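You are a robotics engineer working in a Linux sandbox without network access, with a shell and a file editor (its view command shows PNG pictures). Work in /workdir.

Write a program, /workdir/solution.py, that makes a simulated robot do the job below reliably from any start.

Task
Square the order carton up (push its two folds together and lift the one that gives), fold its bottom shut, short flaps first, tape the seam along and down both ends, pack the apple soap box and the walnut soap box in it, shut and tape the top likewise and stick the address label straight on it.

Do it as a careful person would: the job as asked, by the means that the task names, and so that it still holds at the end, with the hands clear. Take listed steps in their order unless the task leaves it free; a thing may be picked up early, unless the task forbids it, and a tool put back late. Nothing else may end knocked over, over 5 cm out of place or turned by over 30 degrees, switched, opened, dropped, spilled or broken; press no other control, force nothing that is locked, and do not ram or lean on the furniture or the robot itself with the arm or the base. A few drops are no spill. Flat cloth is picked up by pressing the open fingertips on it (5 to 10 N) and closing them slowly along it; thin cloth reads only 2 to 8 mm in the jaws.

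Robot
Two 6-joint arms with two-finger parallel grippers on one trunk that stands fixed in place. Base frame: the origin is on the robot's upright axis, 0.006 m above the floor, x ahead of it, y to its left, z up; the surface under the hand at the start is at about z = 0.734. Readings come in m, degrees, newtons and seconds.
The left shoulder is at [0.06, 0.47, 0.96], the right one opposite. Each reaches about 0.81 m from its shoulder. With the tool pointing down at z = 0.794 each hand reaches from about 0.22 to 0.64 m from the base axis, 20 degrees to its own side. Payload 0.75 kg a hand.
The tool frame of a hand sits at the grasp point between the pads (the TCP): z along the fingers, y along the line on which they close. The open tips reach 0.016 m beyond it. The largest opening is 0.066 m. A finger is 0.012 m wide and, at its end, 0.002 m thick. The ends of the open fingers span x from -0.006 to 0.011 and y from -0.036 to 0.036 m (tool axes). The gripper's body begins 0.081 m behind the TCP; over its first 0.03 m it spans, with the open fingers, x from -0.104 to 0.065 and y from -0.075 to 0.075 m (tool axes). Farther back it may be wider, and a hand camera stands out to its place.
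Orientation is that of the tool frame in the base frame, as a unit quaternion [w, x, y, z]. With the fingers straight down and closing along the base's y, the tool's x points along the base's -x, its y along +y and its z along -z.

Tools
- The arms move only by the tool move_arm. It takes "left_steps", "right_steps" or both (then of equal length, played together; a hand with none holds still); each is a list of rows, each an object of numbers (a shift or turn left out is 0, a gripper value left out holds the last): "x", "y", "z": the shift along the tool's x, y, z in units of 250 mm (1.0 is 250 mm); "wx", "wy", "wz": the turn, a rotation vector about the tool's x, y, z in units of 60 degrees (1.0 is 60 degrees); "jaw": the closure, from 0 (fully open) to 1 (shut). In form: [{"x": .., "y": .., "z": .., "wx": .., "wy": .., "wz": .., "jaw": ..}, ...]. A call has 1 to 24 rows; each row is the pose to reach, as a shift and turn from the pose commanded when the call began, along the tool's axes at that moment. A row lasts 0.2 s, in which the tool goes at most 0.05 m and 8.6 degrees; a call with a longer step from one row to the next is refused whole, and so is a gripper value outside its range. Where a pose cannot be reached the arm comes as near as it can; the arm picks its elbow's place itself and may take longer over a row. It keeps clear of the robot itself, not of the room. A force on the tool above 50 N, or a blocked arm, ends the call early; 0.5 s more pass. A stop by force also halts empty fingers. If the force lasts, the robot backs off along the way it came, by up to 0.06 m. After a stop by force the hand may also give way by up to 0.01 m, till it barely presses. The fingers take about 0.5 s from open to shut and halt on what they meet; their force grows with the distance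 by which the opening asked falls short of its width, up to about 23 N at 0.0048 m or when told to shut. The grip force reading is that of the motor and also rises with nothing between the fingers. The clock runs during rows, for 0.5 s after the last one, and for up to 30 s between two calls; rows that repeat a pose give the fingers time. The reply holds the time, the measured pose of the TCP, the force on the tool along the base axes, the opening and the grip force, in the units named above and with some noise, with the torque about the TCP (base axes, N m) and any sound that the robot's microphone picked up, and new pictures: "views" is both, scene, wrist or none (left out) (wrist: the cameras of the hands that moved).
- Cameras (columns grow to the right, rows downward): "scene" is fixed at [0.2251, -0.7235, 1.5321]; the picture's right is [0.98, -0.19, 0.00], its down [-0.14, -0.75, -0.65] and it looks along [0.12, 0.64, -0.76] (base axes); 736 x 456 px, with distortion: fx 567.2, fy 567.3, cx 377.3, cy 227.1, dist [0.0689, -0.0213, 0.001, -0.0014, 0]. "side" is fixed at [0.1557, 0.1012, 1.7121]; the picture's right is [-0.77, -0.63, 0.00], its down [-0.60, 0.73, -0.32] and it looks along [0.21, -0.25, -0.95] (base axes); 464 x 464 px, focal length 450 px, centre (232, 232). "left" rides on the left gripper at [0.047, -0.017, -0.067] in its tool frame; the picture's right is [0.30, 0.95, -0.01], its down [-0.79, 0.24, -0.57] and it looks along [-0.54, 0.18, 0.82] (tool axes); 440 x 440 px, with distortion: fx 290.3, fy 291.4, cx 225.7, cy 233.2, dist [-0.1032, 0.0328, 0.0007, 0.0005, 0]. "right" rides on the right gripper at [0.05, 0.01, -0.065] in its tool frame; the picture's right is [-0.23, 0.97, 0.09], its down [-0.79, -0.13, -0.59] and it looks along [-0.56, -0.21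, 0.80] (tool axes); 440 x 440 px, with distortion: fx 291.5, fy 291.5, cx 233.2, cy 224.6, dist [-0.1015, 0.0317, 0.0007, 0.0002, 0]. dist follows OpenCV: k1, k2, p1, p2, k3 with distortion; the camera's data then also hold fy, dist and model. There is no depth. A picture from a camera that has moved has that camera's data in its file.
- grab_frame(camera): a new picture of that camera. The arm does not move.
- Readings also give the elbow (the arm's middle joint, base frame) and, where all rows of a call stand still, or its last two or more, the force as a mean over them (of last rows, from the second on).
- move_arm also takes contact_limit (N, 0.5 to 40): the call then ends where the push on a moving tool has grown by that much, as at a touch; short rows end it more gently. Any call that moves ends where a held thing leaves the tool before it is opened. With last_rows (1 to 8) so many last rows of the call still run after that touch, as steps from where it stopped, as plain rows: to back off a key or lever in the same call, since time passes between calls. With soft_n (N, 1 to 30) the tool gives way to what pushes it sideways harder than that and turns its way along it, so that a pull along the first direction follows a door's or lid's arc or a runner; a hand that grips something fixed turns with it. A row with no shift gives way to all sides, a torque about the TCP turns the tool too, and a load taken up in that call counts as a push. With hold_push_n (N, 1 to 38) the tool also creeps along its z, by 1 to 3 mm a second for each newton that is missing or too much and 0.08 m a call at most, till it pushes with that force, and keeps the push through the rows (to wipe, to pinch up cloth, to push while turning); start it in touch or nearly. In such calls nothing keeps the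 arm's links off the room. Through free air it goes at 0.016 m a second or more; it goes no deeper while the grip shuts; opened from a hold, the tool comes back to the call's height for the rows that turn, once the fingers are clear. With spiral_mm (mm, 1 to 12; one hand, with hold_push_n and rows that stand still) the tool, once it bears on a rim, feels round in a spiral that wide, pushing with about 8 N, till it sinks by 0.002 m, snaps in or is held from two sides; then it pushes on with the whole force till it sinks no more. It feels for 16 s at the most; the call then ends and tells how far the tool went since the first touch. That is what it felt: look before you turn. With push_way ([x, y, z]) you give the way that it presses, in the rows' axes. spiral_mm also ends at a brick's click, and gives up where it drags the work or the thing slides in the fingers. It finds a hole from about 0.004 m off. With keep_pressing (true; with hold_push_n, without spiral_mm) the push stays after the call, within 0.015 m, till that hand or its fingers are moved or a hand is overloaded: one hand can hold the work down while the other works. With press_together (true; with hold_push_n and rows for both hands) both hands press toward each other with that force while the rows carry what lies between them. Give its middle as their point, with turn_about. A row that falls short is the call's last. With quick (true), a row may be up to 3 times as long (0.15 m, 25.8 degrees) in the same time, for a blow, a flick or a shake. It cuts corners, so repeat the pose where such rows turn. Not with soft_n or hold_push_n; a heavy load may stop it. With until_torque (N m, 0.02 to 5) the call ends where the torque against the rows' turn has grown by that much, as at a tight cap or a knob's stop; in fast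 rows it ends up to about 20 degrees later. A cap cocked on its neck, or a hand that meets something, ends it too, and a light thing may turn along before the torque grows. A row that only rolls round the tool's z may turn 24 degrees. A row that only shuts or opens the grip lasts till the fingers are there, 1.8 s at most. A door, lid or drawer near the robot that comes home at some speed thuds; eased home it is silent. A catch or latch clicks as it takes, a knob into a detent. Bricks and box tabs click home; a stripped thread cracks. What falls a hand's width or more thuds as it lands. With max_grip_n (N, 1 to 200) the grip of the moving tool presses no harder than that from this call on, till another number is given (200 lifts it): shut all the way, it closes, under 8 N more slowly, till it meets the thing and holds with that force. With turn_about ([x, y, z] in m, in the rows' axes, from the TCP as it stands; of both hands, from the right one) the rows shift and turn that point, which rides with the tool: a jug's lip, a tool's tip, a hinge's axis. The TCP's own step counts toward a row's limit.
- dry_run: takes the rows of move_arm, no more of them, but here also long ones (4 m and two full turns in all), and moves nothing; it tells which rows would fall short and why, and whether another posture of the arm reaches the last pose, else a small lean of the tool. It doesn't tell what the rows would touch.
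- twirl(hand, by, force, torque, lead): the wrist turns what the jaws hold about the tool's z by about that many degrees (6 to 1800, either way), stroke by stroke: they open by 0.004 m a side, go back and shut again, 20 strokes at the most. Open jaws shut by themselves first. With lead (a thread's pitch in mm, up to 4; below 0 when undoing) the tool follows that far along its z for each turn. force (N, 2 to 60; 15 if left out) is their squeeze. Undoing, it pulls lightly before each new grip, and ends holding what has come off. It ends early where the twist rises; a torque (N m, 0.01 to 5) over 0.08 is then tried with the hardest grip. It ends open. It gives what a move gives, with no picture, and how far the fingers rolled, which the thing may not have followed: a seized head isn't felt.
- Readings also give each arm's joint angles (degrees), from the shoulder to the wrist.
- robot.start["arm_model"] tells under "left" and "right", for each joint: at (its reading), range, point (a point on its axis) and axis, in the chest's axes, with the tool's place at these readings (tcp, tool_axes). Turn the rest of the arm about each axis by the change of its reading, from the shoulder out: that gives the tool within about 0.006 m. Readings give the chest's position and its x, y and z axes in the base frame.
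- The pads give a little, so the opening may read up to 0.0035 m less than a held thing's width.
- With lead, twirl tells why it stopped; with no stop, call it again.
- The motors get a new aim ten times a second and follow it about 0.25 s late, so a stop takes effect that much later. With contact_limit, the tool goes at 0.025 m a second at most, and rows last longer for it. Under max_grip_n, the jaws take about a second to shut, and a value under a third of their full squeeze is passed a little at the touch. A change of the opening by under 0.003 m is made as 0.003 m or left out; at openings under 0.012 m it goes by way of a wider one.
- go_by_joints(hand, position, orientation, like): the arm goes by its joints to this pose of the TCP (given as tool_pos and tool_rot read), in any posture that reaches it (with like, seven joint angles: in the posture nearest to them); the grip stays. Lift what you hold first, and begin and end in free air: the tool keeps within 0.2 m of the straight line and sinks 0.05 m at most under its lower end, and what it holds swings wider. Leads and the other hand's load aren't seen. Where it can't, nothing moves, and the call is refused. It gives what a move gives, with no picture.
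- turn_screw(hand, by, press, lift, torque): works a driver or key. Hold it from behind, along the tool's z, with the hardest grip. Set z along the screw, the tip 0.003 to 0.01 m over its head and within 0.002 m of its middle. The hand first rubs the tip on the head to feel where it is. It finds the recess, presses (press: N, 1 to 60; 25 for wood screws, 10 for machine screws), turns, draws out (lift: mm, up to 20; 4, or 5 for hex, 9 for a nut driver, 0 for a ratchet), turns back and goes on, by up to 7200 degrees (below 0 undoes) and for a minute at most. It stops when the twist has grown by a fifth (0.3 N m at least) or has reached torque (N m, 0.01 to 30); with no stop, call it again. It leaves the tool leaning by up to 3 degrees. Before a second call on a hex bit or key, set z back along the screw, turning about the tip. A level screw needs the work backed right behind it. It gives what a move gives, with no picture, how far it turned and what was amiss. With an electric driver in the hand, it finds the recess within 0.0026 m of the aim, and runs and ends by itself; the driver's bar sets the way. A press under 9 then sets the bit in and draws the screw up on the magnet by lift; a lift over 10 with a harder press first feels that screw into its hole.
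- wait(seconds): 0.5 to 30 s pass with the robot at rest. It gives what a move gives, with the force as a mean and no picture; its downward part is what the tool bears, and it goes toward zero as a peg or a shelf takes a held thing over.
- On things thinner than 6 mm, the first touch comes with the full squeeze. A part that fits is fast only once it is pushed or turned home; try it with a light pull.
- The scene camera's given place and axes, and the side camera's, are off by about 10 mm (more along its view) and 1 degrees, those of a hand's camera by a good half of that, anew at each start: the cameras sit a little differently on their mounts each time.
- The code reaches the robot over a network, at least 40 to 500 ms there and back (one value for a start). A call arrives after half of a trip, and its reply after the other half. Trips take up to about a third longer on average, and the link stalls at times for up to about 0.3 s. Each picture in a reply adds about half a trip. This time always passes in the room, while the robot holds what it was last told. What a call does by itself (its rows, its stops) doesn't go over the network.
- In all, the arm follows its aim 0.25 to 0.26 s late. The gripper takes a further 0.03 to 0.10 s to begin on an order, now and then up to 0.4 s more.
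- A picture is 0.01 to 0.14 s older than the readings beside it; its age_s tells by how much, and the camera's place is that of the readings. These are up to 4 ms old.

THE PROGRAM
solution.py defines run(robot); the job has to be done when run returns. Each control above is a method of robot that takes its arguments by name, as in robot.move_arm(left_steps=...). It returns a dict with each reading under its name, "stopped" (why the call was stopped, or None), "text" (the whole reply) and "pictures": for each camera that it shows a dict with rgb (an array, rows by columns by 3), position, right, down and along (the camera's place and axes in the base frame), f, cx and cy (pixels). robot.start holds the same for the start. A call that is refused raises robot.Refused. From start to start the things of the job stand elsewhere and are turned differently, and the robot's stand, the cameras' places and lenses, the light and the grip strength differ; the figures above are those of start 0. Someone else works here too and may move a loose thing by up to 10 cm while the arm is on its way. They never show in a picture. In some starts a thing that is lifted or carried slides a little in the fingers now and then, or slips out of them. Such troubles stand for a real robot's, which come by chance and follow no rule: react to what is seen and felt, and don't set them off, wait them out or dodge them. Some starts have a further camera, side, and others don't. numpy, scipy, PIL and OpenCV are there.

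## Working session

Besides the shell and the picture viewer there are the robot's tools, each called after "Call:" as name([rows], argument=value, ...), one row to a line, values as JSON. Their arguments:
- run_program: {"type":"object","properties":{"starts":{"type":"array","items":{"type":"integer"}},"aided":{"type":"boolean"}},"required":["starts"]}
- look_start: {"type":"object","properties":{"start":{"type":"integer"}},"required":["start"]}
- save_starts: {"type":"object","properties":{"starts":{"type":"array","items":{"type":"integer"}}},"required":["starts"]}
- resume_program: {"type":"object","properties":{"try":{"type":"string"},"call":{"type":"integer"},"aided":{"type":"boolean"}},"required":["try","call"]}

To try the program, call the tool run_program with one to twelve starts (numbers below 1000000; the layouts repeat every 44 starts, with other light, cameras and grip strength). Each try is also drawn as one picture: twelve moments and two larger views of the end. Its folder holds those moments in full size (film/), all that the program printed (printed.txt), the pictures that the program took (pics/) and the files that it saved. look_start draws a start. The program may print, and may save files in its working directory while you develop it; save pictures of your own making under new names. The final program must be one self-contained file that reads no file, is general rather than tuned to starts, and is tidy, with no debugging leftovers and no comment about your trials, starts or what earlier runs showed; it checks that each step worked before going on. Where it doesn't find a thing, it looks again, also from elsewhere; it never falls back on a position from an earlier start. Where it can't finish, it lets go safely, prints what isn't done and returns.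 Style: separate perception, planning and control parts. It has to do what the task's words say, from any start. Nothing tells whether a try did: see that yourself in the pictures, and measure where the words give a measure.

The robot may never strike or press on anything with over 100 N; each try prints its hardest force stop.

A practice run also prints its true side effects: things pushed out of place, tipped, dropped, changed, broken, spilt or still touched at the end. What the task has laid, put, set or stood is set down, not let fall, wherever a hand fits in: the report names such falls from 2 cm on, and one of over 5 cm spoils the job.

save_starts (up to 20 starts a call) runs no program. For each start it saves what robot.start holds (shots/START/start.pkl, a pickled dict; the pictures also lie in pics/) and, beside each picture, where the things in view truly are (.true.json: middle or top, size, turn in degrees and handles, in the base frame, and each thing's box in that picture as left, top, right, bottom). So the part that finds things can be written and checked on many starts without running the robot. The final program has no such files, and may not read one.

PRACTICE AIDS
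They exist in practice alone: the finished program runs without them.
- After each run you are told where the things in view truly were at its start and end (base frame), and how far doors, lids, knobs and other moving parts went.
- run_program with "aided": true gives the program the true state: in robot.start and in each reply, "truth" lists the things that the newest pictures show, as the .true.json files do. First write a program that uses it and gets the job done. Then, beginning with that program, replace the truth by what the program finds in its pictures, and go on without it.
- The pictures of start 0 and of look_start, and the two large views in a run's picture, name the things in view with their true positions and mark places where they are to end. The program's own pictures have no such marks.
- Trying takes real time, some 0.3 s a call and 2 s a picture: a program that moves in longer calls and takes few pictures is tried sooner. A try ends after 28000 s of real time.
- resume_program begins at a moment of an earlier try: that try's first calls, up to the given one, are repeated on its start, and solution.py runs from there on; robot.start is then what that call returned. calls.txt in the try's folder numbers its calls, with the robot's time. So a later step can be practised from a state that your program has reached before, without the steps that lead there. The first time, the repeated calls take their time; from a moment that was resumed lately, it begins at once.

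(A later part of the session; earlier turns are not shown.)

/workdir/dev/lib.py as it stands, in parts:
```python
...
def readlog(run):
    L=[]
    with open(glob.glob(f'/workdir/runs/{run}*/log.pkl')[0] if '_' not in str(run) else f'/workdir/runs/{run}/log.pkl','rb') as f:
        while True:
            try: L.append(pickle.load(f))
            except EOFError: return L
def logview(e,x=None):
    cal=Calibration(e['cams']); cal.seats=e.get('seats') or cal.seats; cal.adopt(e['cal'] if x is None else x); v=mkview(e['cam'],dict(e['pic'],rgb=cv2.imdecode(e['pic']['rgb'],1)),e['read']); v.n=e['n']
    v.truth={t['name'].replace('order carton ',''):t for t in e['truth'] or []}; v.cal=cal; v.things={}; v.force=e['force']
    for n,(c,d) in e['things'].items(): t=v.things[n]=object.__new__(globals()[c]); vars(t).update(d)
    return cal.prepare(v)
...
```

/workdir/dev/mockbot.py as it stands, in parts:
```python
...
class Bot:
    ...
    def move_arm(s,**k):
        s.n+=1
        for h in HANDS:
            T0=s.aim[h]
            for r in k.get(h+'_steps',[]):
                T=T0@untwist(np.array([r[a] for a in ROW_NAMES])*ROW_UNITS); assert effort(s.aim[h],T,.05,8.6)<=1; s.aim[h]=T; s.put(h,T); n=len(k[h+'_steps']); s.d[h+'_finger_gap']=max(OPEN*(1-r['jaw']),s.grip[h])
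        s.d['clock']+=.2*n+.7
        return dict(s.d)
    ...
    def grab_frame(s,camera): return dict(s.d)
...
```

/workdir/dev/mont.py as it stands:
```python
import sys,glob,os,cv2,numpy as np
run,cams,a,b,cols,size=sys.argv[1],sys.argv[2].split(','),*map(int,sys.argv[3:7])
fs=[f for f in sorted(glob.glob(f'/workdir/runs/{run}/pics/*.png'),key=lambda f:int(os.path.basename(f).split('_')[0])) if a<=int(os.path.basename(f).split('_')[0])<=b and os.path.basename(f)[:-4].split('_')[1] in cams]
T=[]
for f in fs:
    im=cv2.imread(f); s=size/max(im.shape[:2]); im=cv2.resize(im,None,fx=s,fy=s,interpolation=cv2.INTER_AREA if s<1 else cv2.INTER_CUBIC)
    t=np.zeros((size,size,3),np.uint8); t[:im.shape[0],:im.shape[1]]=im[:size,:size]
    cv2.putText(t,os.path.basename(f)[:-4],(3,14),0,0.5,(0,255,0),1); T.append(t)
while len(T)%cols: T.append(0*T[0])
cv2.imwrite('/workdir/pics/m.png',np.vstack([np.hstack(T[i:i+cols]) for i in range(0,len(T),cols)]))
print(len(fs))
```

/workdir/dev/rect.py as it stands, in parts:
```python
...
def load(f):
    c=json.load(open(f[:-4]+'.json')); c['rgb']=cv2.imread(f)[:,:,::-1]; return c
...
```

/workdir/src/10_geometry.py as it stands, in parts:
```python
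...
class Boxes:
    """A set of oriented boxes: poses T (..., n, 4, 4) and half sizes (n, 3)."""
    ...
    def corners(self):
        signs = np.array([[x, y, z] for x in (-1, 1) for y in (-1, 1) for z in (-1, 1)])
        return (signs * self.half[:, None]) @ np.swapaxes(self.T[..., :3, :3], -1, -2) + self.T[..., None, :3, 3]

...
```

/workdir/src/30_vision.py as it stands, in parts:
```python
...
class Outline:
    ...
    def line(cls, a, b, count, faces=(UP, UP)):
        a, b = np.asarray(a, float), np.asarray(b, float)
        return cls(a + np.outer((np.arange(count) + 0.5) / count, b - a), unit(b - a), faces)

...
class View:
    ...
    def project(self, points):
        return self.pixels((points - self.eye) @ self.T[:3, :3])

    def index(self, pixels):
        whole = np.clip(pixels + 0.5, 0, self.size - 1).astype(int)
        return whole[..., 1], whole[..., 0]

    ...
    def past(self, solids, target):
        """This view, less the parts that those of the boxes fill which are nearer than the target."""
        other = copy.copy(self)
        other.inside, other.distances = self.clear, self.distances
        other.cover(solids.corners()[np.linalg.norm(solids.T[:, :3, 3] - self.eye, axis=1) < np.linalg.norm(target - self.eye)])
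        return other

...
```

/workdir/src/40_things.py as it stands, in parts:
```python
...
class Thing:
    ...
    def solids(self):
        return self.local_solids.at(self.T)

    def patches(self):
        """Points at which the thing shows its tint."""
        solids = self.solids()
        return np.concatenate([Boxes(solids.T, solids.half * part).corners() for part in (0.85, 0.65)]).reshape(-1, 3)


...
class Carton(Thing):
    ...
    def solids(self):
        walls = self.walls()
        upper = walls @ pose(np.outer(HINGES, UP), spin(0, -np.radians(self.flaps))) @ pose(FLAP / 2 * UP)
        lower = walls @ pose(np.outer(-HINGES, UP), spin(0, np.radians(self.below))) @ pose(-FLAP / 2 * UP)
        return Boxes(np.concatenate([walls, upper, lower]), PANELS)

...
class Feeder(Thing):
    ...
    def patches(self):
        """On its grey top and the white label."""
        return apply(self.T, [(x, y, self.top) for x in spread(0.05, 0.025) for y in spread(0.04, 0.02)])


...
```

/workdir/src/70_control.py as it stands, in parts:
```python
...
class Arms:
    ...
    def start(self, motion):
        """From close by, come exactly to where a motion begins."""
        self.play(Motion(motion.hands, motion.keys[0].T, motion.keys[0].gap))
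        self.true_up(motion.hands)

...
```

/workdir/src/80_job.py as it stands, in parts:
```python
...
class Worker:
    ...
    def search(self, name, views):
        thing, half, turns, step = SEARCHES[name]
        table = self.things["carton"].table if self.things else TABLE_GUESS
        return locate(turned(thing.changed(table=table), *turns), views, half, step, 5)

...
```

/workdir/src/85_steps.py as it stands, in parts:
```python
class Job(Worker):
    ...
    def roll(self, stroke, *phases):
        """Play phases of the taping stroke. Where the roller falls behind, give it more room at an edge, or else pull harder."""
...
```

```bash
cd /workdir
cat src/70_control.py; ls -d runs/*/ | wc -l; ls runs/*/ck_1.pkl | wc -l; df -h /workdir | tail -1
```

```text
# ======================================================================================
# Control
# ======================================================================================

ROW_NAMES, ROW_UNITS = ("x", "y", "z", "wx", "wy", "wz"), np.repeat([0.25, np.pi / 3], 3)


class Arms:
    """Moves the arms along planned paths, making up for the friction and softness of their joints."""

    stuck = ()  # hands and the postures in which their motions have failed

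    def __init__(self, robot, models):
        self.robot, self.reading, self.models = robot, robot.start, models
        self.aim = {hand: self.read_pose(hand) for hand in HANDS}  # the pose last commanded
        self.goal = {hand: self.joints(hand) for hand in HANDS}  # the posture that it should bring about
        self.gap = dict.fromkeys(HANDS, OPEN)
        self.force = dict.fromkeys(HANDS, np.zeros(3))
        self.load = dict.fromkeys(HANDS, Boxes())  # what is carried, in the tool's frame, from its heavy middle to its working end
        self.weight = dict.fromkeys(HANDS, 0.0)
        self.sense = dict.fromkeys(HANDS, np.zeros(6))  # which way each joint last moved
        self.trim = dict.fromkeys(HANDS, np.zeros((2, 6)))  # the lag beyond the model's, for either sense
        self.heard = ""

    def read_pose(self, hand):
        return pose(self.reading[hand + "_tool_pos"], Rotation.from_quat(np.roll(self.reading[hand + "_tool_rot"], -1)).as_matrix())

    def joints(self, hand):
        return np.radians(np.delete(self.reading[hand + "_joint angles"], 2))

    def opening(self, hand):
        return self.reading[hand + "_finger_gap"]

    def flipped(self, hand):
        """Is the wrist bent backward?"""
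        return (self.goal[hand] + self.models[hand].offsets)[4] < 0

    def give(self, hand, q, force):
        """How far the joints give when the hand bears its load and pushes with this force."""
        if not len(self.load[hand].half):
            return self.models[hand].give(q, force)
        middle, end = self.load[hand].T[[0, -1], :3, 3]
        return self.models[hand].give(q, self.weight[hand] * UP, middle) + self.models[hand].give(q, force, end)

    def posture(self, hand):
        """The joint readings, less what the joints give unseen under load."""
        return self.joints(hand) - FLEX * self.give(hand, self.joints(hand), self.force[hand])

    def pose(self, hand):
        """Where the tool truly is."""
        return self.models[hand].forward(self.posture(hand))

    def target(self, hand):
        """Where the tool is meant to be."""
        return self.models[hand].forward(self.goal[hand])

    def spread(self, dimensions=3):
        """How much farther apart the hands are than they are meant to be, in space or seen from above."""
        return np.subtract(*(np.linalg.norm((T("left") - T("right"))[:dimensions, 3]) for T in (self.pose, self.target)))

    def boxes(self, hand):
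        return self.models[hand].boxes(self.joints(hand), self.opening(hand), load=self.load[hand])

    def free(self, hand):
        return not len(self.load[hand].half) and not self.force[hand].any()

    def astray(self, hand):
        """Is the arm far from the posture that is meant?"""
        return effort(self.pose(hand), self.target(hand), 0.09, 25) > 1 or self.joints(hand)[4] * self.goal[hand][4] < -0.02

    def restate(self, hand):
        """Command the aim outright, if the robot will have it, so that the rows that follow count from a known pose."""
        T, like = self.aim[hand], np.insert(np.degrees(self.goal[hand]), 2, 0)
        try:
            self.reading = self.robot.go_by_joints(hand=hand, position=T[:3, 3].tolist(), like=like.tolist(),
                                                   orientation=np.roll(Rotation.from_matrix(T[:3, :3]).as_quat(), 1).tolist())
        except self.robot.Refused:
            return False
        return True

    def command(self, hand, q, force, sense):
        """The pose to command so that the arm takes the posture q while the fingertips push with the force."""
        model = self.models[hand]
        trim = (self.trim[hand] * (1 + np.outer([-1, 1], sense))).sum(0) / 2
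        q = np.clip(q + (1 + FLEX) * self.give(hand, q, force) - model.lag(q, sense) - trim, *(LIMITS + [0.01, -0.01]).T)
        return Arm(hand).forward(np.maximum(q, [-9, -9, 0.36, -9, -9, -9]))

    def follow(self, tracks, **options):
        """Play a track of (posture, opening, force) for each of the given hands."""
        hands, rows = list(tracks), []
        last = [(self.aim[hand], self.goal[hand], self.sense[hand]) for hand in hands]
        for states in zip(*tracks.values()):
            senses = [np.clip(sense + (q - goal) / 0.003, -1, 1) for (q, _, _), (_, goal, sense) in zip(states, last)]
            aims = np.array([self.command(hand, q, force, sense) for hand, (q, _, force), sense in zip(hands, states, senses)])
            rows.append((aims, states, senses))
            last = [(aim, q, sense) for aim, (q, _, _), sense in zip(aims, states, senses)]
        while rows:
            before = [np.array([self.aim[hand] for hand in hands])] + [row[0] for row in rows]
            rows = [(aims, *row[1:]) for start, row in zip(before, rows) for aims in steps(start, row[0], 0.049, 8.5)]
            rows = rows[self.send(hands, rows[:24], **options):]

    def send(self, hands, rows, **call):
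        """One call of move_arm; gives how many of the rows were played."""
        for k, hand in enumerate(hands):
            moves = twist(inverse(self.aim[hand]) @ np.array([aims[k] for aims, _, _ in rows])) / ROW_UNITS
            call[hand + "_steps"] = [dict(zip(ROW_NAMES, move), jaw=float(np.clip(1 - states[k][1] / OPEN, 0, 1)))
                                     for move, (_, states, _) in zip(moves.tolist(), rows)]
        self.reading = self.robot.move_arm(**call)
        self.heard += str(self.reading.get("heard"))
        stopped, cut_short = self.reading["stopped"], re.search(r"(?:stopped in|the arm can:) row (\d+)", self.reading["text"])
        played = min(max(int(cut_short.group(1)), 1), len(rows)) if cut_short else len(rows)
        for hand, aim, state, sense in zip(hands, *rows[played - 1]):
            self.aim[hand], self.sense[hand] = self.read_pose(hand) if stopped else aim, sense
            self.goal[hand], self.gap[hand], self.force[hand] = state
        if stopped:
            trouble = stopped if "left the tool" not in stopped or any(len(self.load[hand].half) for hand in hands) else None
        elif cut_short:  # where the wrist is straight, rows can get stuck, but the joints can go on
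            D("! short", [self.goal[hand][4] for hand in hands])  #D
            passed = any(abs(self.goal[hand][4]) < 0.3 for hand in hands) and all(self.restate(hand) for hand in hands)
            trouble = None if passed else "a pose is out of reach"
        else:
            trouble = "an arm is not where it should be" if any(self.astray(hand) for hand in hands) else None
        if trouble:
            for hand in hands:
                self.stuck += ((hand, self.joints(hand)),) * ("left the tool" not in trouble)
                self.aim[hand], self.goal[hand], self.force[hand] = self.read_pose(hand), self.joints(hand), np.zeros(3)
            raise Trouble(trouble)
        return played - bool(stopped)

    def travel(self, hand, path, gap, speed=1.0):
        """Go along a path in joint space, starting and ending softly."""
        T = Arm(hand).forward(path)
        work = np.maximum(effort(T[:-1], T[1:], 0.044, 7.7), np.degrees(abs(np.diff(path, axis=0))).max(1) / 12) / speed
        count = int(work.sum()) + 3
        pace = np.minimum(np.minimum(np.arange(count) + 1, count - np.arange(count)), 3)
        marks = np.cumsum(pace) / pace.sum() * work.sum()
        rows = np.transpose([np.interp(marks, np.r_[0, np.cumsum(work)], joint) for joint in path.T])
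        self.trim[hand] = self.trim[hand] * (count < 5)
        self.follow({hand: [(q, gap if 2 * k >= count - 3 else self.gap[hand], np.zeros(3)) for k, q in enumerate(rows)]})

    def play(self, motion, *phases, back=False):
        """Play a motion, or some phases of it, from where the hands are."""
        tracks = {hand: [] for hand in motion.hands}
        T, force, gap = (np.array([now(hand) for hand in motion.hands]) for now in (self.target, self.force.get, self.gap.get))
        for key in motion.keys[::-1 if back else 1]:
            if key.phase in phases or not phases:
                way = steps(T, key.T, key.step, key.turn, key.rows)
                for part, poses in zip(np.arange(1, len(way) + 1) / len(way), way):
                    for hand, at, push, opening in zip(motion.hands, poses, force + part * (key.force - force),
                                                       gap + part * (key.gap - gap)):
                        q = self.models[hand].backward(at, self.flipped(hand))
                        if headroom(q) < -3:
                            raise Trouble(f"the {hand} arm doesn't reach")
                        tracks[hand].append((q, opening, push))
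                T, force, gap = key.T, key.force, key.gap
        self.follow(tracks)

    def here(self, hands, **how):
        """A motion that begins where the hands are."""
        hands = (hands,) if isinstance(hands, str) else hands
        return Motion(hands, *([now(hand) for hand in hands] for now in (self.target, self.gap.get)),
                      force=[self.force[hand] for hand in hands], **how)

    def true_up(self, hands, tolerance=0.0012):
        """In free air: correct the command till the joints read as they should."""
        for _ in range(3):
            astray = [hand for hand in hands if effort(self.pose(hand), self.target(hand), tolerance, 1) > 1]
            for hand in astray:
                off, sense = np.clip(self.posture(hand) - self.goal[hand], -0.07, 0.07), self.sense[hand]
                self.trim[hand] = self.trim[hand] + off * np.clip(1 + 0.6 * np.outer([-1, 1], sense), 0, 1)
                self.sense[hand] = np.where(abs(off) > 0.002, -np.sign(off), sense)
            if astray:
                self.follow({hand: [(self.goal[hand], self.gap[hand], self.force[hand])] for hand in astray})

    def catch_up(self, hands):
        """Aim as much farther on as the table's drag has held the hands back."""
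        wanted = np.array([self.target(hand) for hand in hands])
        for _ in range(2):
            self.play(self.here(hands).by((wanted - [self.pose(hand) for hand in hands])[:, :3, 3] * [1, 1, 0], step=0.008))

    def start(self, motion):
        """From close by, come exactly to where a motion begins."""
        self.play(Motion(motion.hands, motion.keys[0].T, motion.keys[0].gap))
        self.true_up(motion.hands)

    def grip(self, hand, force=200):
        self.follow({hand: [(self.goal[hand], 0.0, self.force[hand])] * 6}, max_grip_n=force)

    def carry(self, hand, load, weight):
        self.load[hand], self.weight[hand] = load, weight

    def release(self, hand, gap=OPEN):
        self.load[hand] = Boxes()
        self.follow({hand: [(self.goal[hand], gap, self.force[hand])] * 3}, max_grip_n=200)

    def wait(self, seconds):
        self.reading = self.robot.wait(seconds=seconds)
236
119
/dev/vda        252G   29G   53G  35% /
```

```bash
cd /workdir && sed -n 56,127p src/40_things.py; cat > dev/tones.py <<'EOF'
exec(open('/workdir/dev/lib.py').read())
runs=sorted(os.path.dirname(f).split('/')[-1] for f in glob.glob('/workdir/runs/*/ck_1.pkl') if int(f.split('/')[-2][:3])>=86)
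seen={}
for r in runs: seen[r.split('start')[1]]=r if os.path.getsize(f'/workdir/runs/{r}/log.pkl')>3e7 or r.split('start')[1] not in seen else seen[r.split('start')[1]]
runs=sorted(seen.values())[int(sys.argv[1])::2]
for r in runs:
    o=f'/tmp/tones_{r}.pkl'
    if os.path.exists(o): continue
    n1,_,job=pickle.load(open(f'/workdir/runs/{r}/ck_1.pkl','rb')); R=[]; rng=np.random.default_rng(0)
    for e in readlog(r):
        if 'cam' not in e or e['n']>n1 and rng.random()<0.6: continue
        if e['n']<=n1: e['cal'],e['seats']=job.calibration.x,job.calibration.seats
        v=logview(e); things=job.things if e['n']<=n1 else v.things
        im=cv2.GaussianBlur(v.rgb.astype(np.float32),(0,0),1); d={}
        for n,t in things.items():
            w=copy.copy(v); others=sum((u.solids() for m,u in things.items() if m!=n),Boxes()); w=v.past(others,t.solids().corners().mean((0,1)))
            at=v.index(v.project(t.patches())); d[n]=im[at][w.clear[at]]
        R.append(dict(n=e['n'],cam=e['cam'],survey=e['n']<=n1,t=d,mean=im.mean((0,1)),kind=type(things['carton']).__name__))
    pickle.dump(R,open(o,'wb'))
EOF
cd dev; time (python tones.py 0 & python tones.py 1; wait); ls /tmp/tones_* | wc -l
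```

```text
    """

    tint = (-0.36, -0.08), (-0.62, -0.16), (3.9, 9)
    edges = [Outline.box(half, 0.0105) for half in PANELS]
    local_outline = Outline.joined(edges)
    panel_of = np.repeat(np.arange(12), [len(e.points) for e in edges])
    corner, below, flap0, flap1, flap2, flap3 = 90.0, 0.0, 0.0, 0.0, 0.0, 0.0
    strips = 0  # of tape, on the upper flaps

    def folded(self, flaps=SHORT + LONG, angle=90.0):
        return self.changed(**{f"flap{k}": angle for k in flaps})

    @property
    def flaps(self):
        return np.array([self.flap0, self.flap1, self.flap2, self.flap3])

    @property
    def middle(self):
        """The frame in the middle of the four walls."""
        return self.T @ pose((HEIGHT / 2 + (CARD / 2 if self.below else FLAP)) * UP)

    def walls(self):
        """Frames in the middle of the walls, with y inward."""
        side, turned = WIDTH / 2 * heading(self.corner), np.radians([0, self.corner, 180, 180 + self.corner])
        return self.middle @ pose([-side, LENGTH / 2 * X, side, -LENGTH / 2 * X], spin(2, turned)) @ pose(-CARD / 2 * Y)

    def hinges(self):
        """Frames in the middle of the upper flaps' creases, with x along them and y inward."""
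        return self.walls() @ pose(np.outer(HINGES, UP))

    def sides(self):
        """Where the left and the right pad take it to slide it."""
        return apply(self.middle, np.outer((1, -1), (LENGTH / 2 + CARD) * X) + 0.032 * UP)

    def solids(self):
        walls = self.walls()
        upper = walls @ pose(np.outer(HINGES, UP), spin(0, -np.radians(self.flaps))) @ pose(FLAP / 2 * UP)
        lower = walls @ pose(np.outer(-HINGES, UP), spin(0, np.radians(self.below))) @ pose(-FLAP / 2 * UP)
        return Boxes(np.concatenate([walls, upper, lower]), PANELS)

    def outline(self):
        """The panels' edges; where one panel runs on flat into the next, the edge faces nowhere."""
        T, local = self.solids().T[self.panel_of], self.local_outline
        R = np.swapaxes(T[:, :3, :3], 1, 2)
        rim, wall, level = local.faces.sum(1), self.panel_of % 4, self.panel_of // 4
        bend = np.where((level == 1) & (rim[:, 2] == 1) & (self.strips > 0), 0, 90.0)
        bend = np.where(rim[:, 2] == np.choose(level, [1, -1, 9]), abs(self.flaps[wall]), bend)
        bend = np.where(rim[:, 2] == np.choose(level, [-1, 9, 1]), self.below, bend)
        bend = np.where((level == 0) & (rim[:, 0] == (-1) ** wall), self.corner, bend)
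        return Outline((local.points[:, None] @ R)[:, 0] + T[:, :3, 3], (local.along[:, None] @ R)[:, 0],
                       local.faces @ R * (bend > 20)[:, None, None])


class LyingCarton(Carton):
    """The carton lying on wall 0, flat or opened up. x and y tell where that wall's middle is, and yaw points to the
    fold that lifts. Its "upper" flaps are the bottom's."""

    corner = 2.0

    @property
    def middle(self):
        return self.T @ pose(CARD * UP, spin(0, np.pi / 2)) @ pose(WIDTH / 2 * heading(self.corner))

    def sides(self):
        return apply(self.T, [(-LENGTH / 2, 0, 0.002), (LENGTH / 2 + WIDTH, 0, 0.006)])


class Unexplored(Thing):
    """The space that things may fill, as long as they have not been found."""

    local_solids = Boxes.spanning((0.2, 1, -1, 1, 0, 0.09), (0.6, 1, -0.7, 0.4, 0, 0.29))

67
real	2m16.059s
user	4m8.816s
sys	0m4.725s
```

```bash
cd /workdir && python - <<'EOF'
import pickle,glob,numpy as np
np.set_printoptions(precision=2,suppress=True,linewidth=200)
def hue(p): l=np.log(p+15); return np.c_[l[:,1]-l[:,0],l[:,2]-l[:,1],l[:,1]]
rows=[];within=[];later=[]
for f in sorted(glob.glob('/tmp/tones_*')):
    R=pickle.load(open(f,'rb'))
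    for cam in ('scene','side','left','right'):
        m=[np.median(hue(r['t']['carton']),0) for r in R if r['cam']==cam and r['survey'] and len(r['t']['carton'])>20]
        if not m: continue
        ref=np.median(m,0); rows.append((f[11:-4],cam,ref)); 
        if cam in('left','right'): within+=list(m-ref)
        for r in R:
            if r['cam']==cam and r['kind']=='Carton' and len(r['t']['carton'])>20: later.append(np.median(hue(r['t']['carton']),0)-ref)
A=np.array([r[2] for r in rows]); P=[0,1,5,25,50,75,95,99,100]
print(len(A)); print(np.percentile(A,P,axis=0).T)
print('within'); print(np.percentile(within,P,axis=0).T)
print('later'); print(np.percentile(later,P,axis=0).T)
import collections
by=collections.defaultdict(list)
for r in rows: by[r[0]].append(r[2])
M=np.array([np.mean(v,0) for v in by.values()]); D=np.vstack([v-np.mean(v,0) for v in by.values()])
print('start sd',M.std(0),'camera sd',D.std(0)*1.17, np.corrcoef(D.T)[0,1],np.corrcoef(M.T)[0,1])
EOF
```

```text
268
[[-0.45 -0.35 -0.31 -0.25 -0.21 -0.17 -0.11 -0.08 -0.06]
 [-0.59 -0.53 -0.47 -0.37 -0.31 -0.25 -0.2  -0.18 -0.14]
 [ 4.82  4.92  4.98  5.08  5.17  5.25  5.38  5.46  5.49]]
within
[[-0.1  -0.03 -0.01 -0.    0.    0.    0.02  0.06  0.11]
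 [-0.04 -0.02 -0.01 -0.    0.    0.    0.01  0.02  0.04]
 [-0.27 -0.19 -0.12 -0.04  0.    0.04  0.1   0.16  0.21]]
later
[[-0.56 -0.34 -0.22 -0.08 -0.04 -0.01  0.    0.03  0.19]
 [-0.92 -0.36 -0.11 -0.02 -0.    0.01  0.03  0.06  0.35]
 [-1.47 -1.13 -0.89 -0.53 -0.32 -0.2   0.    0.08  0.33]]
start sd [0.05 0.07 0.1 ] camera sd [0.05 0.06 0.09] 0.0034148045602454273 0.17505346671813626
```

```bash
cd /workdir && cat > /tmp/tn.py <<'EOF'
import pickle,glob,numpy as np,cv2
np.set_printoptions(precision=2,suppress=True,linewidth=200)
def hue(p): l=np.log(p+15); return np.c_[l[:,1]-l[:,0],l[:,2]-l[:,1],l[:,1]]
STD=np.exp([5.38,5.17,4.86])-15
DATA={}
for f in sorted(glob.glob('/tmp/tones_*')):
    R=pickle.load(open(f,'rb'))
    for cam in ('scene','side','left','right'):
        m=[np.median(r['t']['carton'],0) for r in R if r['cam']==cam and r['survey'] and len(r['t']['carton'])>20]
        if m: DATA[f[11:-4],cam]=(STD/np.median(m,0),[r for r in R if r['cam']==cam])
EOF
python - <<'EOF'
exec(open('/tmp/tn.py').read())
print(STD)
ims=[]
for norm in (0,1):
  row=[]
  for name,tint in dict(carton=((-0.36, -0.08), (-0.62, -0.16)),apple=((-0.07, 0.35), (-1.0, -0.3)),walnut=((-0.42, -0.14), (0.17, 0.6)),feeder=((-0.16, 0.12), (-0.12, 0.16)),leaflet=((-0.12, 0.1), (-0.15, 0.12))).items():
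    H=np.vstack([hue(r['t'][name]*(g if norm else 1)) for (g,R) in DATA.values() for r in R if name in r['t'] and (name!='carton' or r['kind']=='Carton')])
    H=H[H[:,2]>3.5]
    h=np.histogram2d(H[:,1],H[:,0],bins=(200,140),range=((-1.2,.8),(-.9,.5)))[0]
    im=cv2.applyColorMap((255*np.log1p(h)/np.log1p(h.max())).astype(np.uint8),cv2.COLORMAP_INFERNO); im=cv2.resize(im,None,fx=2.5,fy=2.5,interpolation=0)
    for v in np.arange(-1.2,.8,.2): cv2.line(im,(0,int((v+1.2)*250)),(350,int((v+1.2)*250)),(70,70,70)); cv2.putText(im,'%.1f'%v,(0,int((v+1.2)*250)),0,.35,(255,255,255))
    for v in np.arange(-.8,.5,.2): cv2.line(im,(int((v+.9)*250),0),(int((v+.9)*250),500),(70,70,70)); cv2.putText(im,'%.1f'%v,(int((v+.9)*250),495),0,.35,(255,255,255))
    cv2.rectangle(im,*[(int((tint[0][k]+.9)*250),int((tint[1][k]+1.2)*250)) for k in (0,1)],(0,255,0)); cv2.putText(im,name+' norm'*norm,(150,15),0,.5,(255,255,255)); row.append(im)
  ims.append(np.hstack(row))
cv2.imwrite('/workdir/pics/m.png',np.vstack(ims))
EOF
```

```text
[202.02 160.91 114.02]
```

View /workdir/pics/m.png

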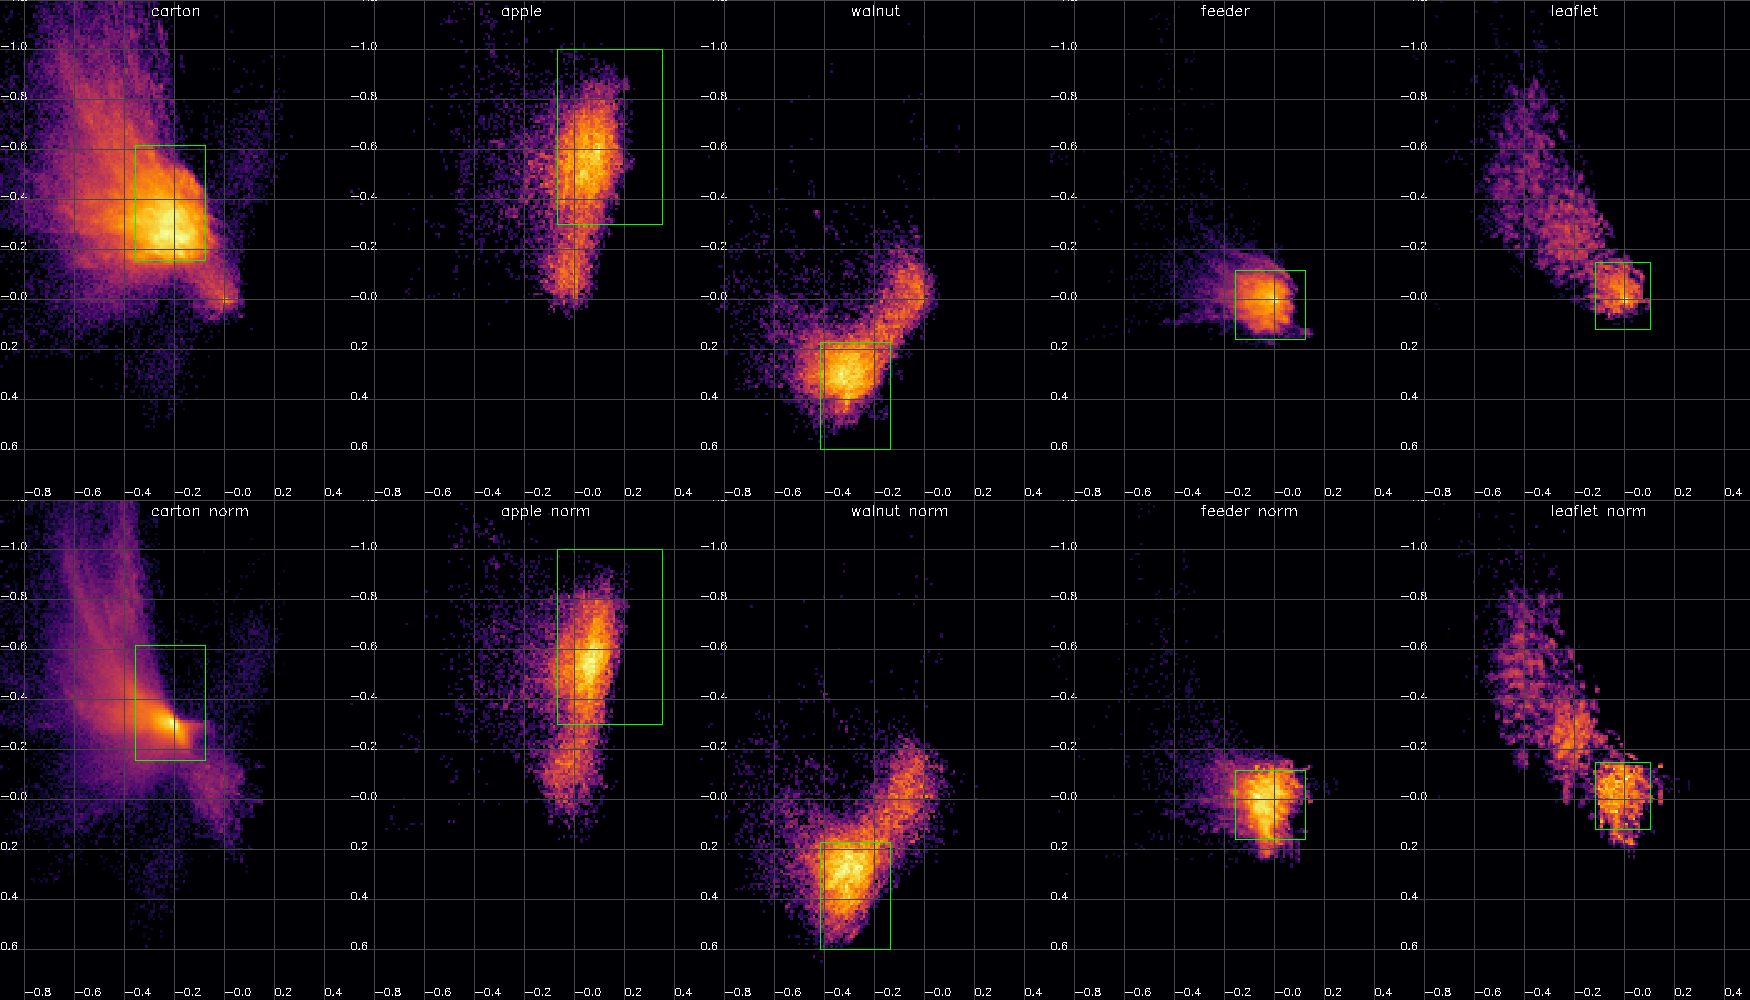

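```bash
cd /workdir && python - <<'EOF'
exec(open('/tmp/tn.py').read())
import collections
T=dict(carton=((-0.36, -0.08), (-0.62, -0.16),(3.9,9)),apple=((-0.07, 0.35), (-1.0, -0.3),(3.9,9)),walnut=((-0.42, -0.14), (0.17, 0.6),(3.5,9)),feeder=((-0.16, 0.12), (-0.12, 0.16),(0,9)),leaflet=((-0.12, 0.1), (-0.15, 0.12),(4.9,9)))
def like(H,t): t=np.array(t); return np.clip(.8-np.maximum(t[:,0]-H,H-t[:,1]).max(1)/.12,0,1).mean()
ref={k:hue((STD/g)[None])[0] for k,(g,R) in DATA.items()}
mean={r:np.mean([v for k,v in ref.items() if k[0]==r],0) for r,_ in DATA}
P=[0,1,3,10,25,50,90]
def ev(name,t,mode):
    o=[]
    for k,(g,R) in DATA.items():
        off=[0,ref[k]-mean[k[0]],ref[k]-[-.21,-.31,5.17]][mode]
        L=[like(hue(r['t'][name])-off,t) for r in R if len(r['t'].get(name,()))>10 and (name!='carton' or r['kind']=='Carton')]
        if len(L)>2: o.append(np.median(L))
    print(name,t,mode,np.percentile(o,P))
for n,t in T.items():
    for m in range(2+(n=='carton')): ev(n,t,m)
ev('carton',((-.38,-.11),(-.48,-.2),(3.7,9)),2)
ev('carton',((-.36,-.11),(-.45,-.2),(3.9,9)),2)
ev('walnut',((-.45,-.14),(.14,.6),(3.5,9)),1)
ev('apple',((-.1,.35),(-1,-.3),(3.7,9)),1)
ev('feeder',((-.2,.1),(-.15,.16),(0,9)),1)
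EOF
python - <<'EOF'
import glob,re,numpy as np,collections
np.set_printoptions(precision=2,suppress=True,linewidth=200)
R=collections.defaultdict(list)
for f in glob.glob('/workdir/runs/1[01]*/dbg.txt'):
    for l in open(f):
        m=re.search(r"see (\w+) .* agr (\[.*?\]) res ([\d.]+) err \[(.*?)\] (\S+)",l)
        if m:
            a=np.array(eval(m[2])); e=np.linalg.norm([float(x) for x in m[4].split()][:2])
            R[m[1]].append(((a[:,0]*a[:,1]).sum()/max(a[:,1].sum(),1),a[:,1].sum(),float(m[3]),e,f.split('/')[-2],l.split()[0]))
for n,v in R.items():
    g=np.array([x[:3] for x in v if x[3]<10]); print(n,len(g),'share',np.percentile(g[:,0],[0,1,5,25,50]),'res',np.percentile(g[:,2],[0,1,5,25,50]))
    print('  wrong',[(round(float(x[0]),2),int(x[1]),x[2],int(x[3])) for x in v if x[3]>=12][:25])
EOF
```

```text
carton ((-0.36, -0.08), (-0.62, -0.16), (3.9, 9)) 0 [0.05 0.27 0.39 0.53 0.68 0.76 0.94]
carton ((-0.36, -0.08), (-0.62, -0.16), (3.9, 9)) 1 [0.21 0.43 0.45 0.59 0.67 0.76 0.94]
carton ((-0.36, -0.08), (-0.62, -0.16), (3.9, 9)) 2 [0.21 0.39 0.5  0.63 0.7  0.76 0.94]
apple ((-0.07, 0.35), (-1.0, -0.3), (3.9, 9)) 0 [0.22 0.46 0.55 0.62 0.7  0.78 0.89]
apple ((-0.07, 0.35), (-1.0, -0.3), (3.9, 9)) 1 [0.25 0.5  0.57 0.66 0.72 0.78 0.88]
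walnut ((-0.42, -0.14), (0.17, 0.6), (3.5, 9)) 0 [0.09 0.25 0.4  0.52 0.65 0.72 0.84]
walnut ((-0.42, -0.14), (0.17, 0.6), (3.5, 9)) 1 [0.32 0.41 0.46 0.57 0.65 0.73 0.84]
feeder ((-0.16, 0.12), (-0.12, 0.16), (0, 9)) 0 [0.24 0.67 0.8  0.84 0.94 1.   1.  ]
feeder ((-0.16, 0.12), (-0.12, 0.16), (0, 9)) 1 [0.79 0.8  0.82 0.87 0.95 1.   1.  ]
leaflet ((-0.12, 0.1), (-0.15, 0.12), (4.9, 9)) 0 [0.46 0.47 0.5  0.55 0.58 0.62 0.69]
leaflet ((-0.12, 0.1), (-0.15, 0.12), (4.9, 9)) 1 [0.5  0.5  0.51 0.57 0.6  0.62 0.69]
carton ((-0.38, -0.11), (-0.48, -0.2), (3.7, 9)) 2 [0.22 0.42 0.53 0.64 0.71 0.78 0.94]
carton ((-0.36, -0.11), (-0.45, -0.2), (3.9, 9)) 2 [0.21 0.36 0.48 0.61 0.68 0.75 0.93]
walnut ((-0.45, -0.14), (0.14, 0.6), (3.5, 9)) 1 [0.41 0.49 0.54 0.63 0.71 0.77 0.87]
apple ((-0.1, 0.35), (-1, -0.3), (3.7, 9)) 1 [0.27 0.51 0.61 0.69 0.74 0.79 0.89]
feeder ((-0.2, 0.1), (-0.15, 0.16), (0, 9)) 1 [0.8  0.83 0.86 0.93 0.98 1.   1.  ]
carton 1909 share [0.28 0.45 0.5  0.57 0.62] res [0.3  0.39 0.5  0.68 0.79]
  wrong [(0.58, 422, 0.74, 14), (0.48, 557, 0.67, 33), (0.42, 421, 0.83, 13), (0.36, 502, 0.95, 25), (0.36, 502, 0.95, 25), (0.27, 624, 0.96, 23), (0.65, 512, 0.89, 13), (0.65, 519, 0.9, 12), (0.64, 429, 0.82, 21), (0.47, 582, 0.6, 41), (0.57, 565, 0.62, 34), (0.64, 286, 0.74, 34), (0.71, 464, 0.54, 14), (0.38, 481, 0.89, 14), (0.09, 385, 0.75, 66)]
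feeder 140 share [0.42 0.5  0.6  0.7  0.74] res [0.63 0.65 0.84 0.92 0.97]
  wrong []
gun 360 share [0.54 0.57 0.65 0.71 0.75] res [0.   0.25 0.45 0.9  0.99]
  wrong [(0.79, 7, 0.0, 32), (1.0, 3, 0.0, 36), (0.46, 12, 0.0, 132), (0.7, 401, 0.82, 13), (0.68, 164, 1.0, 15), (0.67, 160, 1.0, 16), (0.82, 244, 0.89, 15), (0.74, 248, 1.0, 15), (0.71, 245, 0.98, 15), (0.79, 246, 0.92, 14), (0.75, 247, 1.0, 16), (0.68, 156, 1.0, 14), (0.62, 166, 1.0, 13), (0.68, 418, 1.0, 13), (0.0, 0, 0.0, 13), (0.44, 4, 0.0, 118), (0.23, 9, 0.0, 35), (0.33, 3, 0.0, 81), (0.75, 376, 0.99, 12), (0.75, 392, 0.92, 12), (0.09, 373, 0.39, 90), (0.09, 518, 0.31, 89), (0.09, 661, 0.3, 89), (0.09, 363, 0.45, 90), (0.09, 483, 0.36, 88)]
apple 235 share [0.34 0.53 0.61 0.68 0.73] res [0.38 0.41 0.54 0.7  0.75]
  wrong [(0.17, 71, 0.0, 90), (0.45, 24, 0.0, 140), (0.35, 117, 0.42, 44)]
walnut 266 share [0.24 0.46 0.59 0.66 0.72] res [0.27 0.38 0.47 0.63 0.7 ]
  wrong [(0.19, 149, 0.27, 73), (0.27, 108, 0.48, 62), (0.2, 73, 0.34, 67), (0.29, 136, 0.2, 43), (0.23, 74, 0.08, 78), (0.25, 71, 0.07, 79), (0.01, 40, 0.0, 104), (0.17, 81, 0.07, 78), (0.2, 45, 0.9, 59), (0.37, 121, 0.35, 22), (0.29, 149, 0.08, 101), (0.22, 107, 0.18, 49)]
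label 95 share [0.74 0.74 0.79 0.84 0.86] res [0.53 0.58 0.73 0.92 1.  ]
  wrong []
```

```bash
cd /workdir && cat build.sh; cat > solution.py <<'EOF'
import numpy as np
def run(robot):
    def show(tag, r):
        p = robot.grab_frame(camera="scene"); robot.grab_frame(camera="left")
        T = {t['name'].replace('order carton ', ''): t for t in p['truth']}
        print(tag, r['left_tool_pos'], r['left_wrist_force'], r['left_finger_gap'], r['left_gripper_force'], r.get('stopped'), [(n, T[n]['centre'], T[n].get('tilt'), T[n].get('now')) for n in ('order carton', 'left bottom flap') if n in T])
    show('start', robot.start)
    for jaw in (0.65, 0.5, 0.2, 0.76, 1.0):
        show('jaw %s' % jaw, robot.move_arm(left_steps=[dict(jaw=jaw)] * 4))
EOF
grep -h -B3 -A0 ">>.*lbf=1[3-9]" runs/11[078]*/dbg.txt | grep ">>" | sed 's/.*>>//; s/(.*//' | tr '\n' ';'
```

```text
#!/bin/bash
# build.sh final | build.sh [LAST step count] [RESUME ck path] [experiment file]
cd /workdir
if [ "$1" = final ]; then cat src/*.py | grep -v '#D$' > solution.py; else
cat src/*.py dev/harness.py dev/why.py > solution.py
echo "LAST = ${1:-99}; RESUME = '/workdir/${2}'" >> solution.py
[ -n "$3" ] && cat "$3" >> solution.py
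[ -n "$2" ] && python -c "
import pickle,sys
exec(open('/workdir/solution.py').read())
for f in sorted(glob.glob(RESUME.replace('@','*'))): n,k,j=pickle.load(open(f,'rb')); print(f.split('/')[-2],'resume at call',n,'step',k,'clock',j.arms.reading['clock'])"
fi
python -m py_compile solution.py && wc -l solution.py
  lbf=156 lw=89 rbf=156 ;  lbf=156 lw=90 rbf=156 ;  lbf=156 lw=91 rbf=156 ;  lbf=156 lw=93 rbf=156 ;  lbf=155 lw=90 rbf=156 ;  lbf=156 lw=92 rbf=156 ;  lbf=156 lw=91 rbf=156 ;  lbf=156 lw=90 rbf=156 ;  lbf=156 lw=88 rbf=156 ;  lbf=155 lw=92 rbf=156 ;  lbf=156 lw=92 rbf=156 ;  lbf=156 lw=90 rbf=156 ;  lbf=156 lw=91 rbf=156 ;  lbf=156 lw=90 rbf=156 ;  lbf=156 lw=91 rbf=156 ;  lbf=156 lw=91 rbf=156 ;  lbf=156 lw=91 rbf=156 ;  lbf=155 lw=92 rbf=156 ;  lbf=156 lw=91 rbf=156 ;  lbf=156 lw=93 rbf=156 ;  lbf=156 lw=91 rbf=156 ;  lbf=156 lw=90 rbf=156 ;  lbf=155 lw=89 rbf=156 ;  lbf=155 lw=88 rbf=156 ;  lbf=156 lw=90 rbf=156 ;  lbf=155 lw=89 rbf=156 ;
```

Call:
resume_program(try="119_start2217", call=166, aided=true)

```text
start 2217: the program ran to its end; ended at 351 s after 17 calls; force stops 0; side effects: order box left bottom is still touched; picture: runs/120_start2217/film.png
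truly, at the start (base frame, m): order carton middle [0.428, -0.178, 0.739], turned -93.0 degrees; apple soap box middle [0.444, -0.005, 0.752], turned -174.0 degrees; order carton inside top [0.383, -0.176, 0.815], turned -93.0 degrees; walnut soap box middle [0.404, 0.181, 0.752], turned -25.0 degrees; address label middle [0.583, 0.079, 0.812], turned -94.0 degrees; order carton left bottom flap middle [0.344, -0.139, 0.745], turned to 0.0 degrees (shut 90.0, open 0.0); order carton front bottom flap middle [0.339, -0.174, 0.739], turned to 0.0 degrees (shut 90.0, open 0.0); order carton left wall middle [0.429, -0.143, 0.745], turned to 2.0 degrees (shut 90.0, open 0.0); order carton back bottom flap middle [0.332, -0.324, 0.748], turned to 0.0 degrees (shut 90.0, open 0.0); label feeder middle [0.609, 0.077, 0.774], turned -94.0 degrees; order carton left top flap middle [0.514, -0.147, 0.745], turned to 0.0 degrees (shut 90.0, open 0.0); order carton back wall middle [0.421, -0.328, 0.748], turned to 178.0 degrees (shut 90.0, open 0.0); order carton front top flap middle [0.517, -0.182, 0.739], turned to 0.0 degrees (shut 90.0, open 0.0); order carton right bottom flap middle [0.335, -0.359, 0.741], turned to -0.0 degrees (shut 90.0, open 0.0); order carton right wall middle [0.42, -0.363, 0.741], turned to 2.0 degrees (shut 90.0, open 0.0); order carton back top flap middle [0.51, -0.332, 0.748], turned to 0.0 degrees (shut 90.0, open 0.0)
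truly, at the end (base frame, m): order carton middle [0.308, -0.065, 0.902], turned -67.0 degrees; apple soap box middle [0.567, 0.383, 0.752], turned 141.0 degrees; order carton inside top [0.388, -0.059, 0.939], turned -67.0 degrees; walnut soap box middle [0.405, 0.304, 0.752], turned -26.0 degrees; address label middle [0.583, 0.079, 0.812], turned -94.0 degrees; order carton left bottom flap middle [0.365, -0.002, 0.98], turned to 94.2 degrees (shut 90.0, open 0.0); order carton left wall middle [0.343, 0.05, 0.965], turned to 90.3 degrees (shut 90.0, open 0.0); order carton front bottom flap middle [0.328, -0.111, 0.975], turned to 0.3 degrees (shut 90.0, open 0.0); order carton back bottom flap middle [0.469, -0.051, 0.975], turned to 0.0 degrees (shut 90.0, open 0.0); order carton right bottom flap middle [0.412, -0.115, 0.898], turned to 92.7 degrees (shut 90.0, open 0.0); order carton back wall middle [0.449, -0.005, 0.902], turned to 89.7 degrees (shut 90.0, open 0.0); order carton left top flap middle [0.324, 0.094, 0.895], turned to 0.0 degrees (shut 90.0, open 0.0); order carton right wall middle [0.414, -0.12, 0.839], turned to 90.3 degrees (shut 90.0, open 0.0); order carton back top flap middle [0.43, 0.041, 0.829], turned to -0.3 degrees (shut 90.0, open 0.0); order carton front top flap middle [0.288, -0.019, 0.829], turned to 0.3 degrees (shut 90.0, open 0.0); order carton right top flap middle [0.395, -0.076, 0.769], turned to 0.2 degrees (shut 90.0, open 0.0)
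truly, parts that move: order carton left bottom flap turns from 90 (shut) to 0 (open) degrees: 0 at the start, 0 to 155 on the way, 94.2 at the end; order carton front bottom flap turns from 90 (shut) to 0 (open) degrees: 0 at the start, 0 to 0.3 on the way, 0.3 at the end; order carton left wall turns from 90 (shut) to 0 (open) degrees: 2 at the start, 2 to 135 on the way, 90.3 at the end; order carton back bottom flap turns from 90 (shut) to 0 (open) degrees: 0 at the start, 0 to 0 on the way, 0 at the end; order carton left top flap turns from 90 (shut) to 0 (open) degrees: 0 at the start, 0 to 0 on the way, 0 at the end; order carton back wall turns from 90 (shut) to 0 (open) degrees: 178 at the start, 45 to 178 on the way, 89.7 at the end; order carton front top flap turns from 90 (shut) to 0 (open) degrees: 0 at the start, 0 to 1.3 on the way, 0.3 at the end; order carton right bottom flap turns from 90 (shut) to 0 (open) degrees: -0 at the start, -0 to 156.1 on the way, 92.7 at the end
start [0.3622, -0.0051, 0.996] [0.6, -1.4, -3.6] 0.016 0.1 None [('order carton', [0.306, -0.063, 0.9], 90, None), ('left bottom flap', [0.361, 0.006, 0.975], None, 95.5)]
jaw 0.65 [0.3629, -0.0046, 0.9988] [6.5, -8.0, -1.1] 0.023 0.0 None [('order carton', [0.305, -0.059, 0.901], 90, None), ('left bottom flap', [0.361, 0.009, 0.976], None, 96.2)]
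jaw 0.5 [0.3626, -0.0048, 0.9988] [2.1, -4.4, -2.3] 0.0329 0.1 None [('order carton', [0.304, -0.056, 0.9], 90, None), ('left bottom flap', [0.359, 0.013, 0.974], None, 97.2)]
jaw 0.2 [0.3626, -0.0048, 0.9988] [1.6, -2.1, -3.2] 0.0528 0.0 None [('order carton', [0.301, -0.051, 0.899], 90, None), ('left bottom flap', [0.355, 0.022, 0.97], None, 99.1)]
jaw 0.76 [0.3625, -0.0047, 0.9988] [0.8, -0.5, -3.7] 0.016 0.1 None [('order carton', [0.306, -0.061, 0.901], 90, None), ('left bottom flap', [0.362, 0.006, 0.977], None, 96.0)]
jaw 1.0 [0.3625, -0.0047, 0.9988] [-0.2, -1.1, 0.6] 0.0 26.6 None [('order carton', [0.308, -0.065, 0.902], 90, None), ('left bottom flap', [0.365, -0.002, 0.98], None, 94.2)]
```

```bash
cd /workdir && cat > solution.py <<'EOF'
import numpy as np
from scipy.spatial.transform import Rotation
def run(robot):
    def show(tag, r):
        p = robot.grab_frame(camera="scene"); q = robot.grab_frame(camera="left")
        T = {t['name'].replace('order carton ', ''): t for t in p['truth'] + q['truth']}
        print(tag, r['left_tool_pos'], r['left_wrist_force'], r['right_wrist_force'], r['left_finger_gap'], r.get('stopped'), [(n, T[n]['centre'], T[n].get('now')) for n in ('order carton', 'left bottom flap') if n in T])
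    show('start', robot.start)
    R = {h: Rotation.from_quat(np.roll(robot.start[h + '_tool_rot'], -1)).as_matrix() for h in ('left', 'right')}
    print(R['left'].round(2).tolist())
    rows = {h + '_steps': [dict(zip('xyz', (R[h][2] * z / 0.25).tolist())) for z in np.linspace(0.005, 0.1, 20)] for h in R}
    show('up', robot.move_arm(**rows))
EOF
grep -h -B2 ">>.*l[bt]f=1[3-9]" runs/118*/dbg.txt | grep " l \[" | cut -c1-110
```

```text
264 531s    l [0.311 0.005 0.891] err [-1. -1.  2.] 1deg F [8.5, -17.3, 1.8] gap 0.014
551 999s    l [0.305 0.064 0.818] err [-1. -1.  2.] 0deg F [6.5, -16.2, -0.6] gap 0.014
165 346s    l [0.352 0.028 0.886] err [-5. -0. -1.] 1deg F [11.5, -21.4, -0.8] gap 0.013
455 855s    l [0.339 0.061 0.814] err [-2. -3.  0.] 0deg F [8.5, -17.7, -3.3] gap 0.013
180 332s    l [0.354 0.03  0.891] err [-2. -1. -2.] 1deg F [9.0, -17.5, -0.9] gap 0.014
464 797s    l [0.34  0.058 0.819] err [-4. -2. -2.] 1deg F [8.7, -17.6, -2.6] gap 0.014
166 336s    l [0.357 0.031 0.889] err [-3.  0. -3.] 1deg F [6.9, -14.4, -2.6] gap 0.014
449 826s    l [0.34  0.057 0.819] err [-4. -3. -0.] 0deg F [9.8, -20.5, -1.2] gap 0.014
210 420s    l [0.352 0.004 0.89 ] err [-1.  1. -4.] 0deg F [10.6, -19.2, 0.0] gap 0.013
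514 992s    l [0.317 0.032 0.82 ] err [-3. -0. -0.] 0deg F [7.6, -16.9, -1.6] gap 0.014
220 488s    l [0.33  0.027 0.899] err [ 0. -2.  1.] 1deg F [9.2, -19.1, 0.2] gap 0.014
500 1016s    l [0.321 0.062 0.826] err [-1.  0.  1.] 0deg F [8.0, -14.8, 0.4] gap 0.015
186 369s    l [0.318 0.024 0.904] err [ 0.  0. -0.] 0deg F [11.6, -20.7, 0.4] gap 0.014
475 859s    l [0.318 0.062 0.831] err [-1. -1.  0.] 0deg F [10.2, -19.4, -2.3] gap 0.014
166 411s    l [0.356 0.028 0.898] err [-1. -1.  0.] 0deg F [9.9, -19.0, 0.3] gap 0.014
456 1021s    l [0.343 0.058 0.829] err [-3. -3.  4.] 0deg F [8.2, -15.2, -1.4] gap 0.015
192 386s    l [0.33  0.03  0.897] err [-2. -0. -0.] 0deg F [9.4, -18.4, -2.2] gap 0.014
481 910s    l [0.318 0.058 0.825] err [-3. -1.  1.] 0deg F [8.2, -16.7, -2.7] gap 0.014
```

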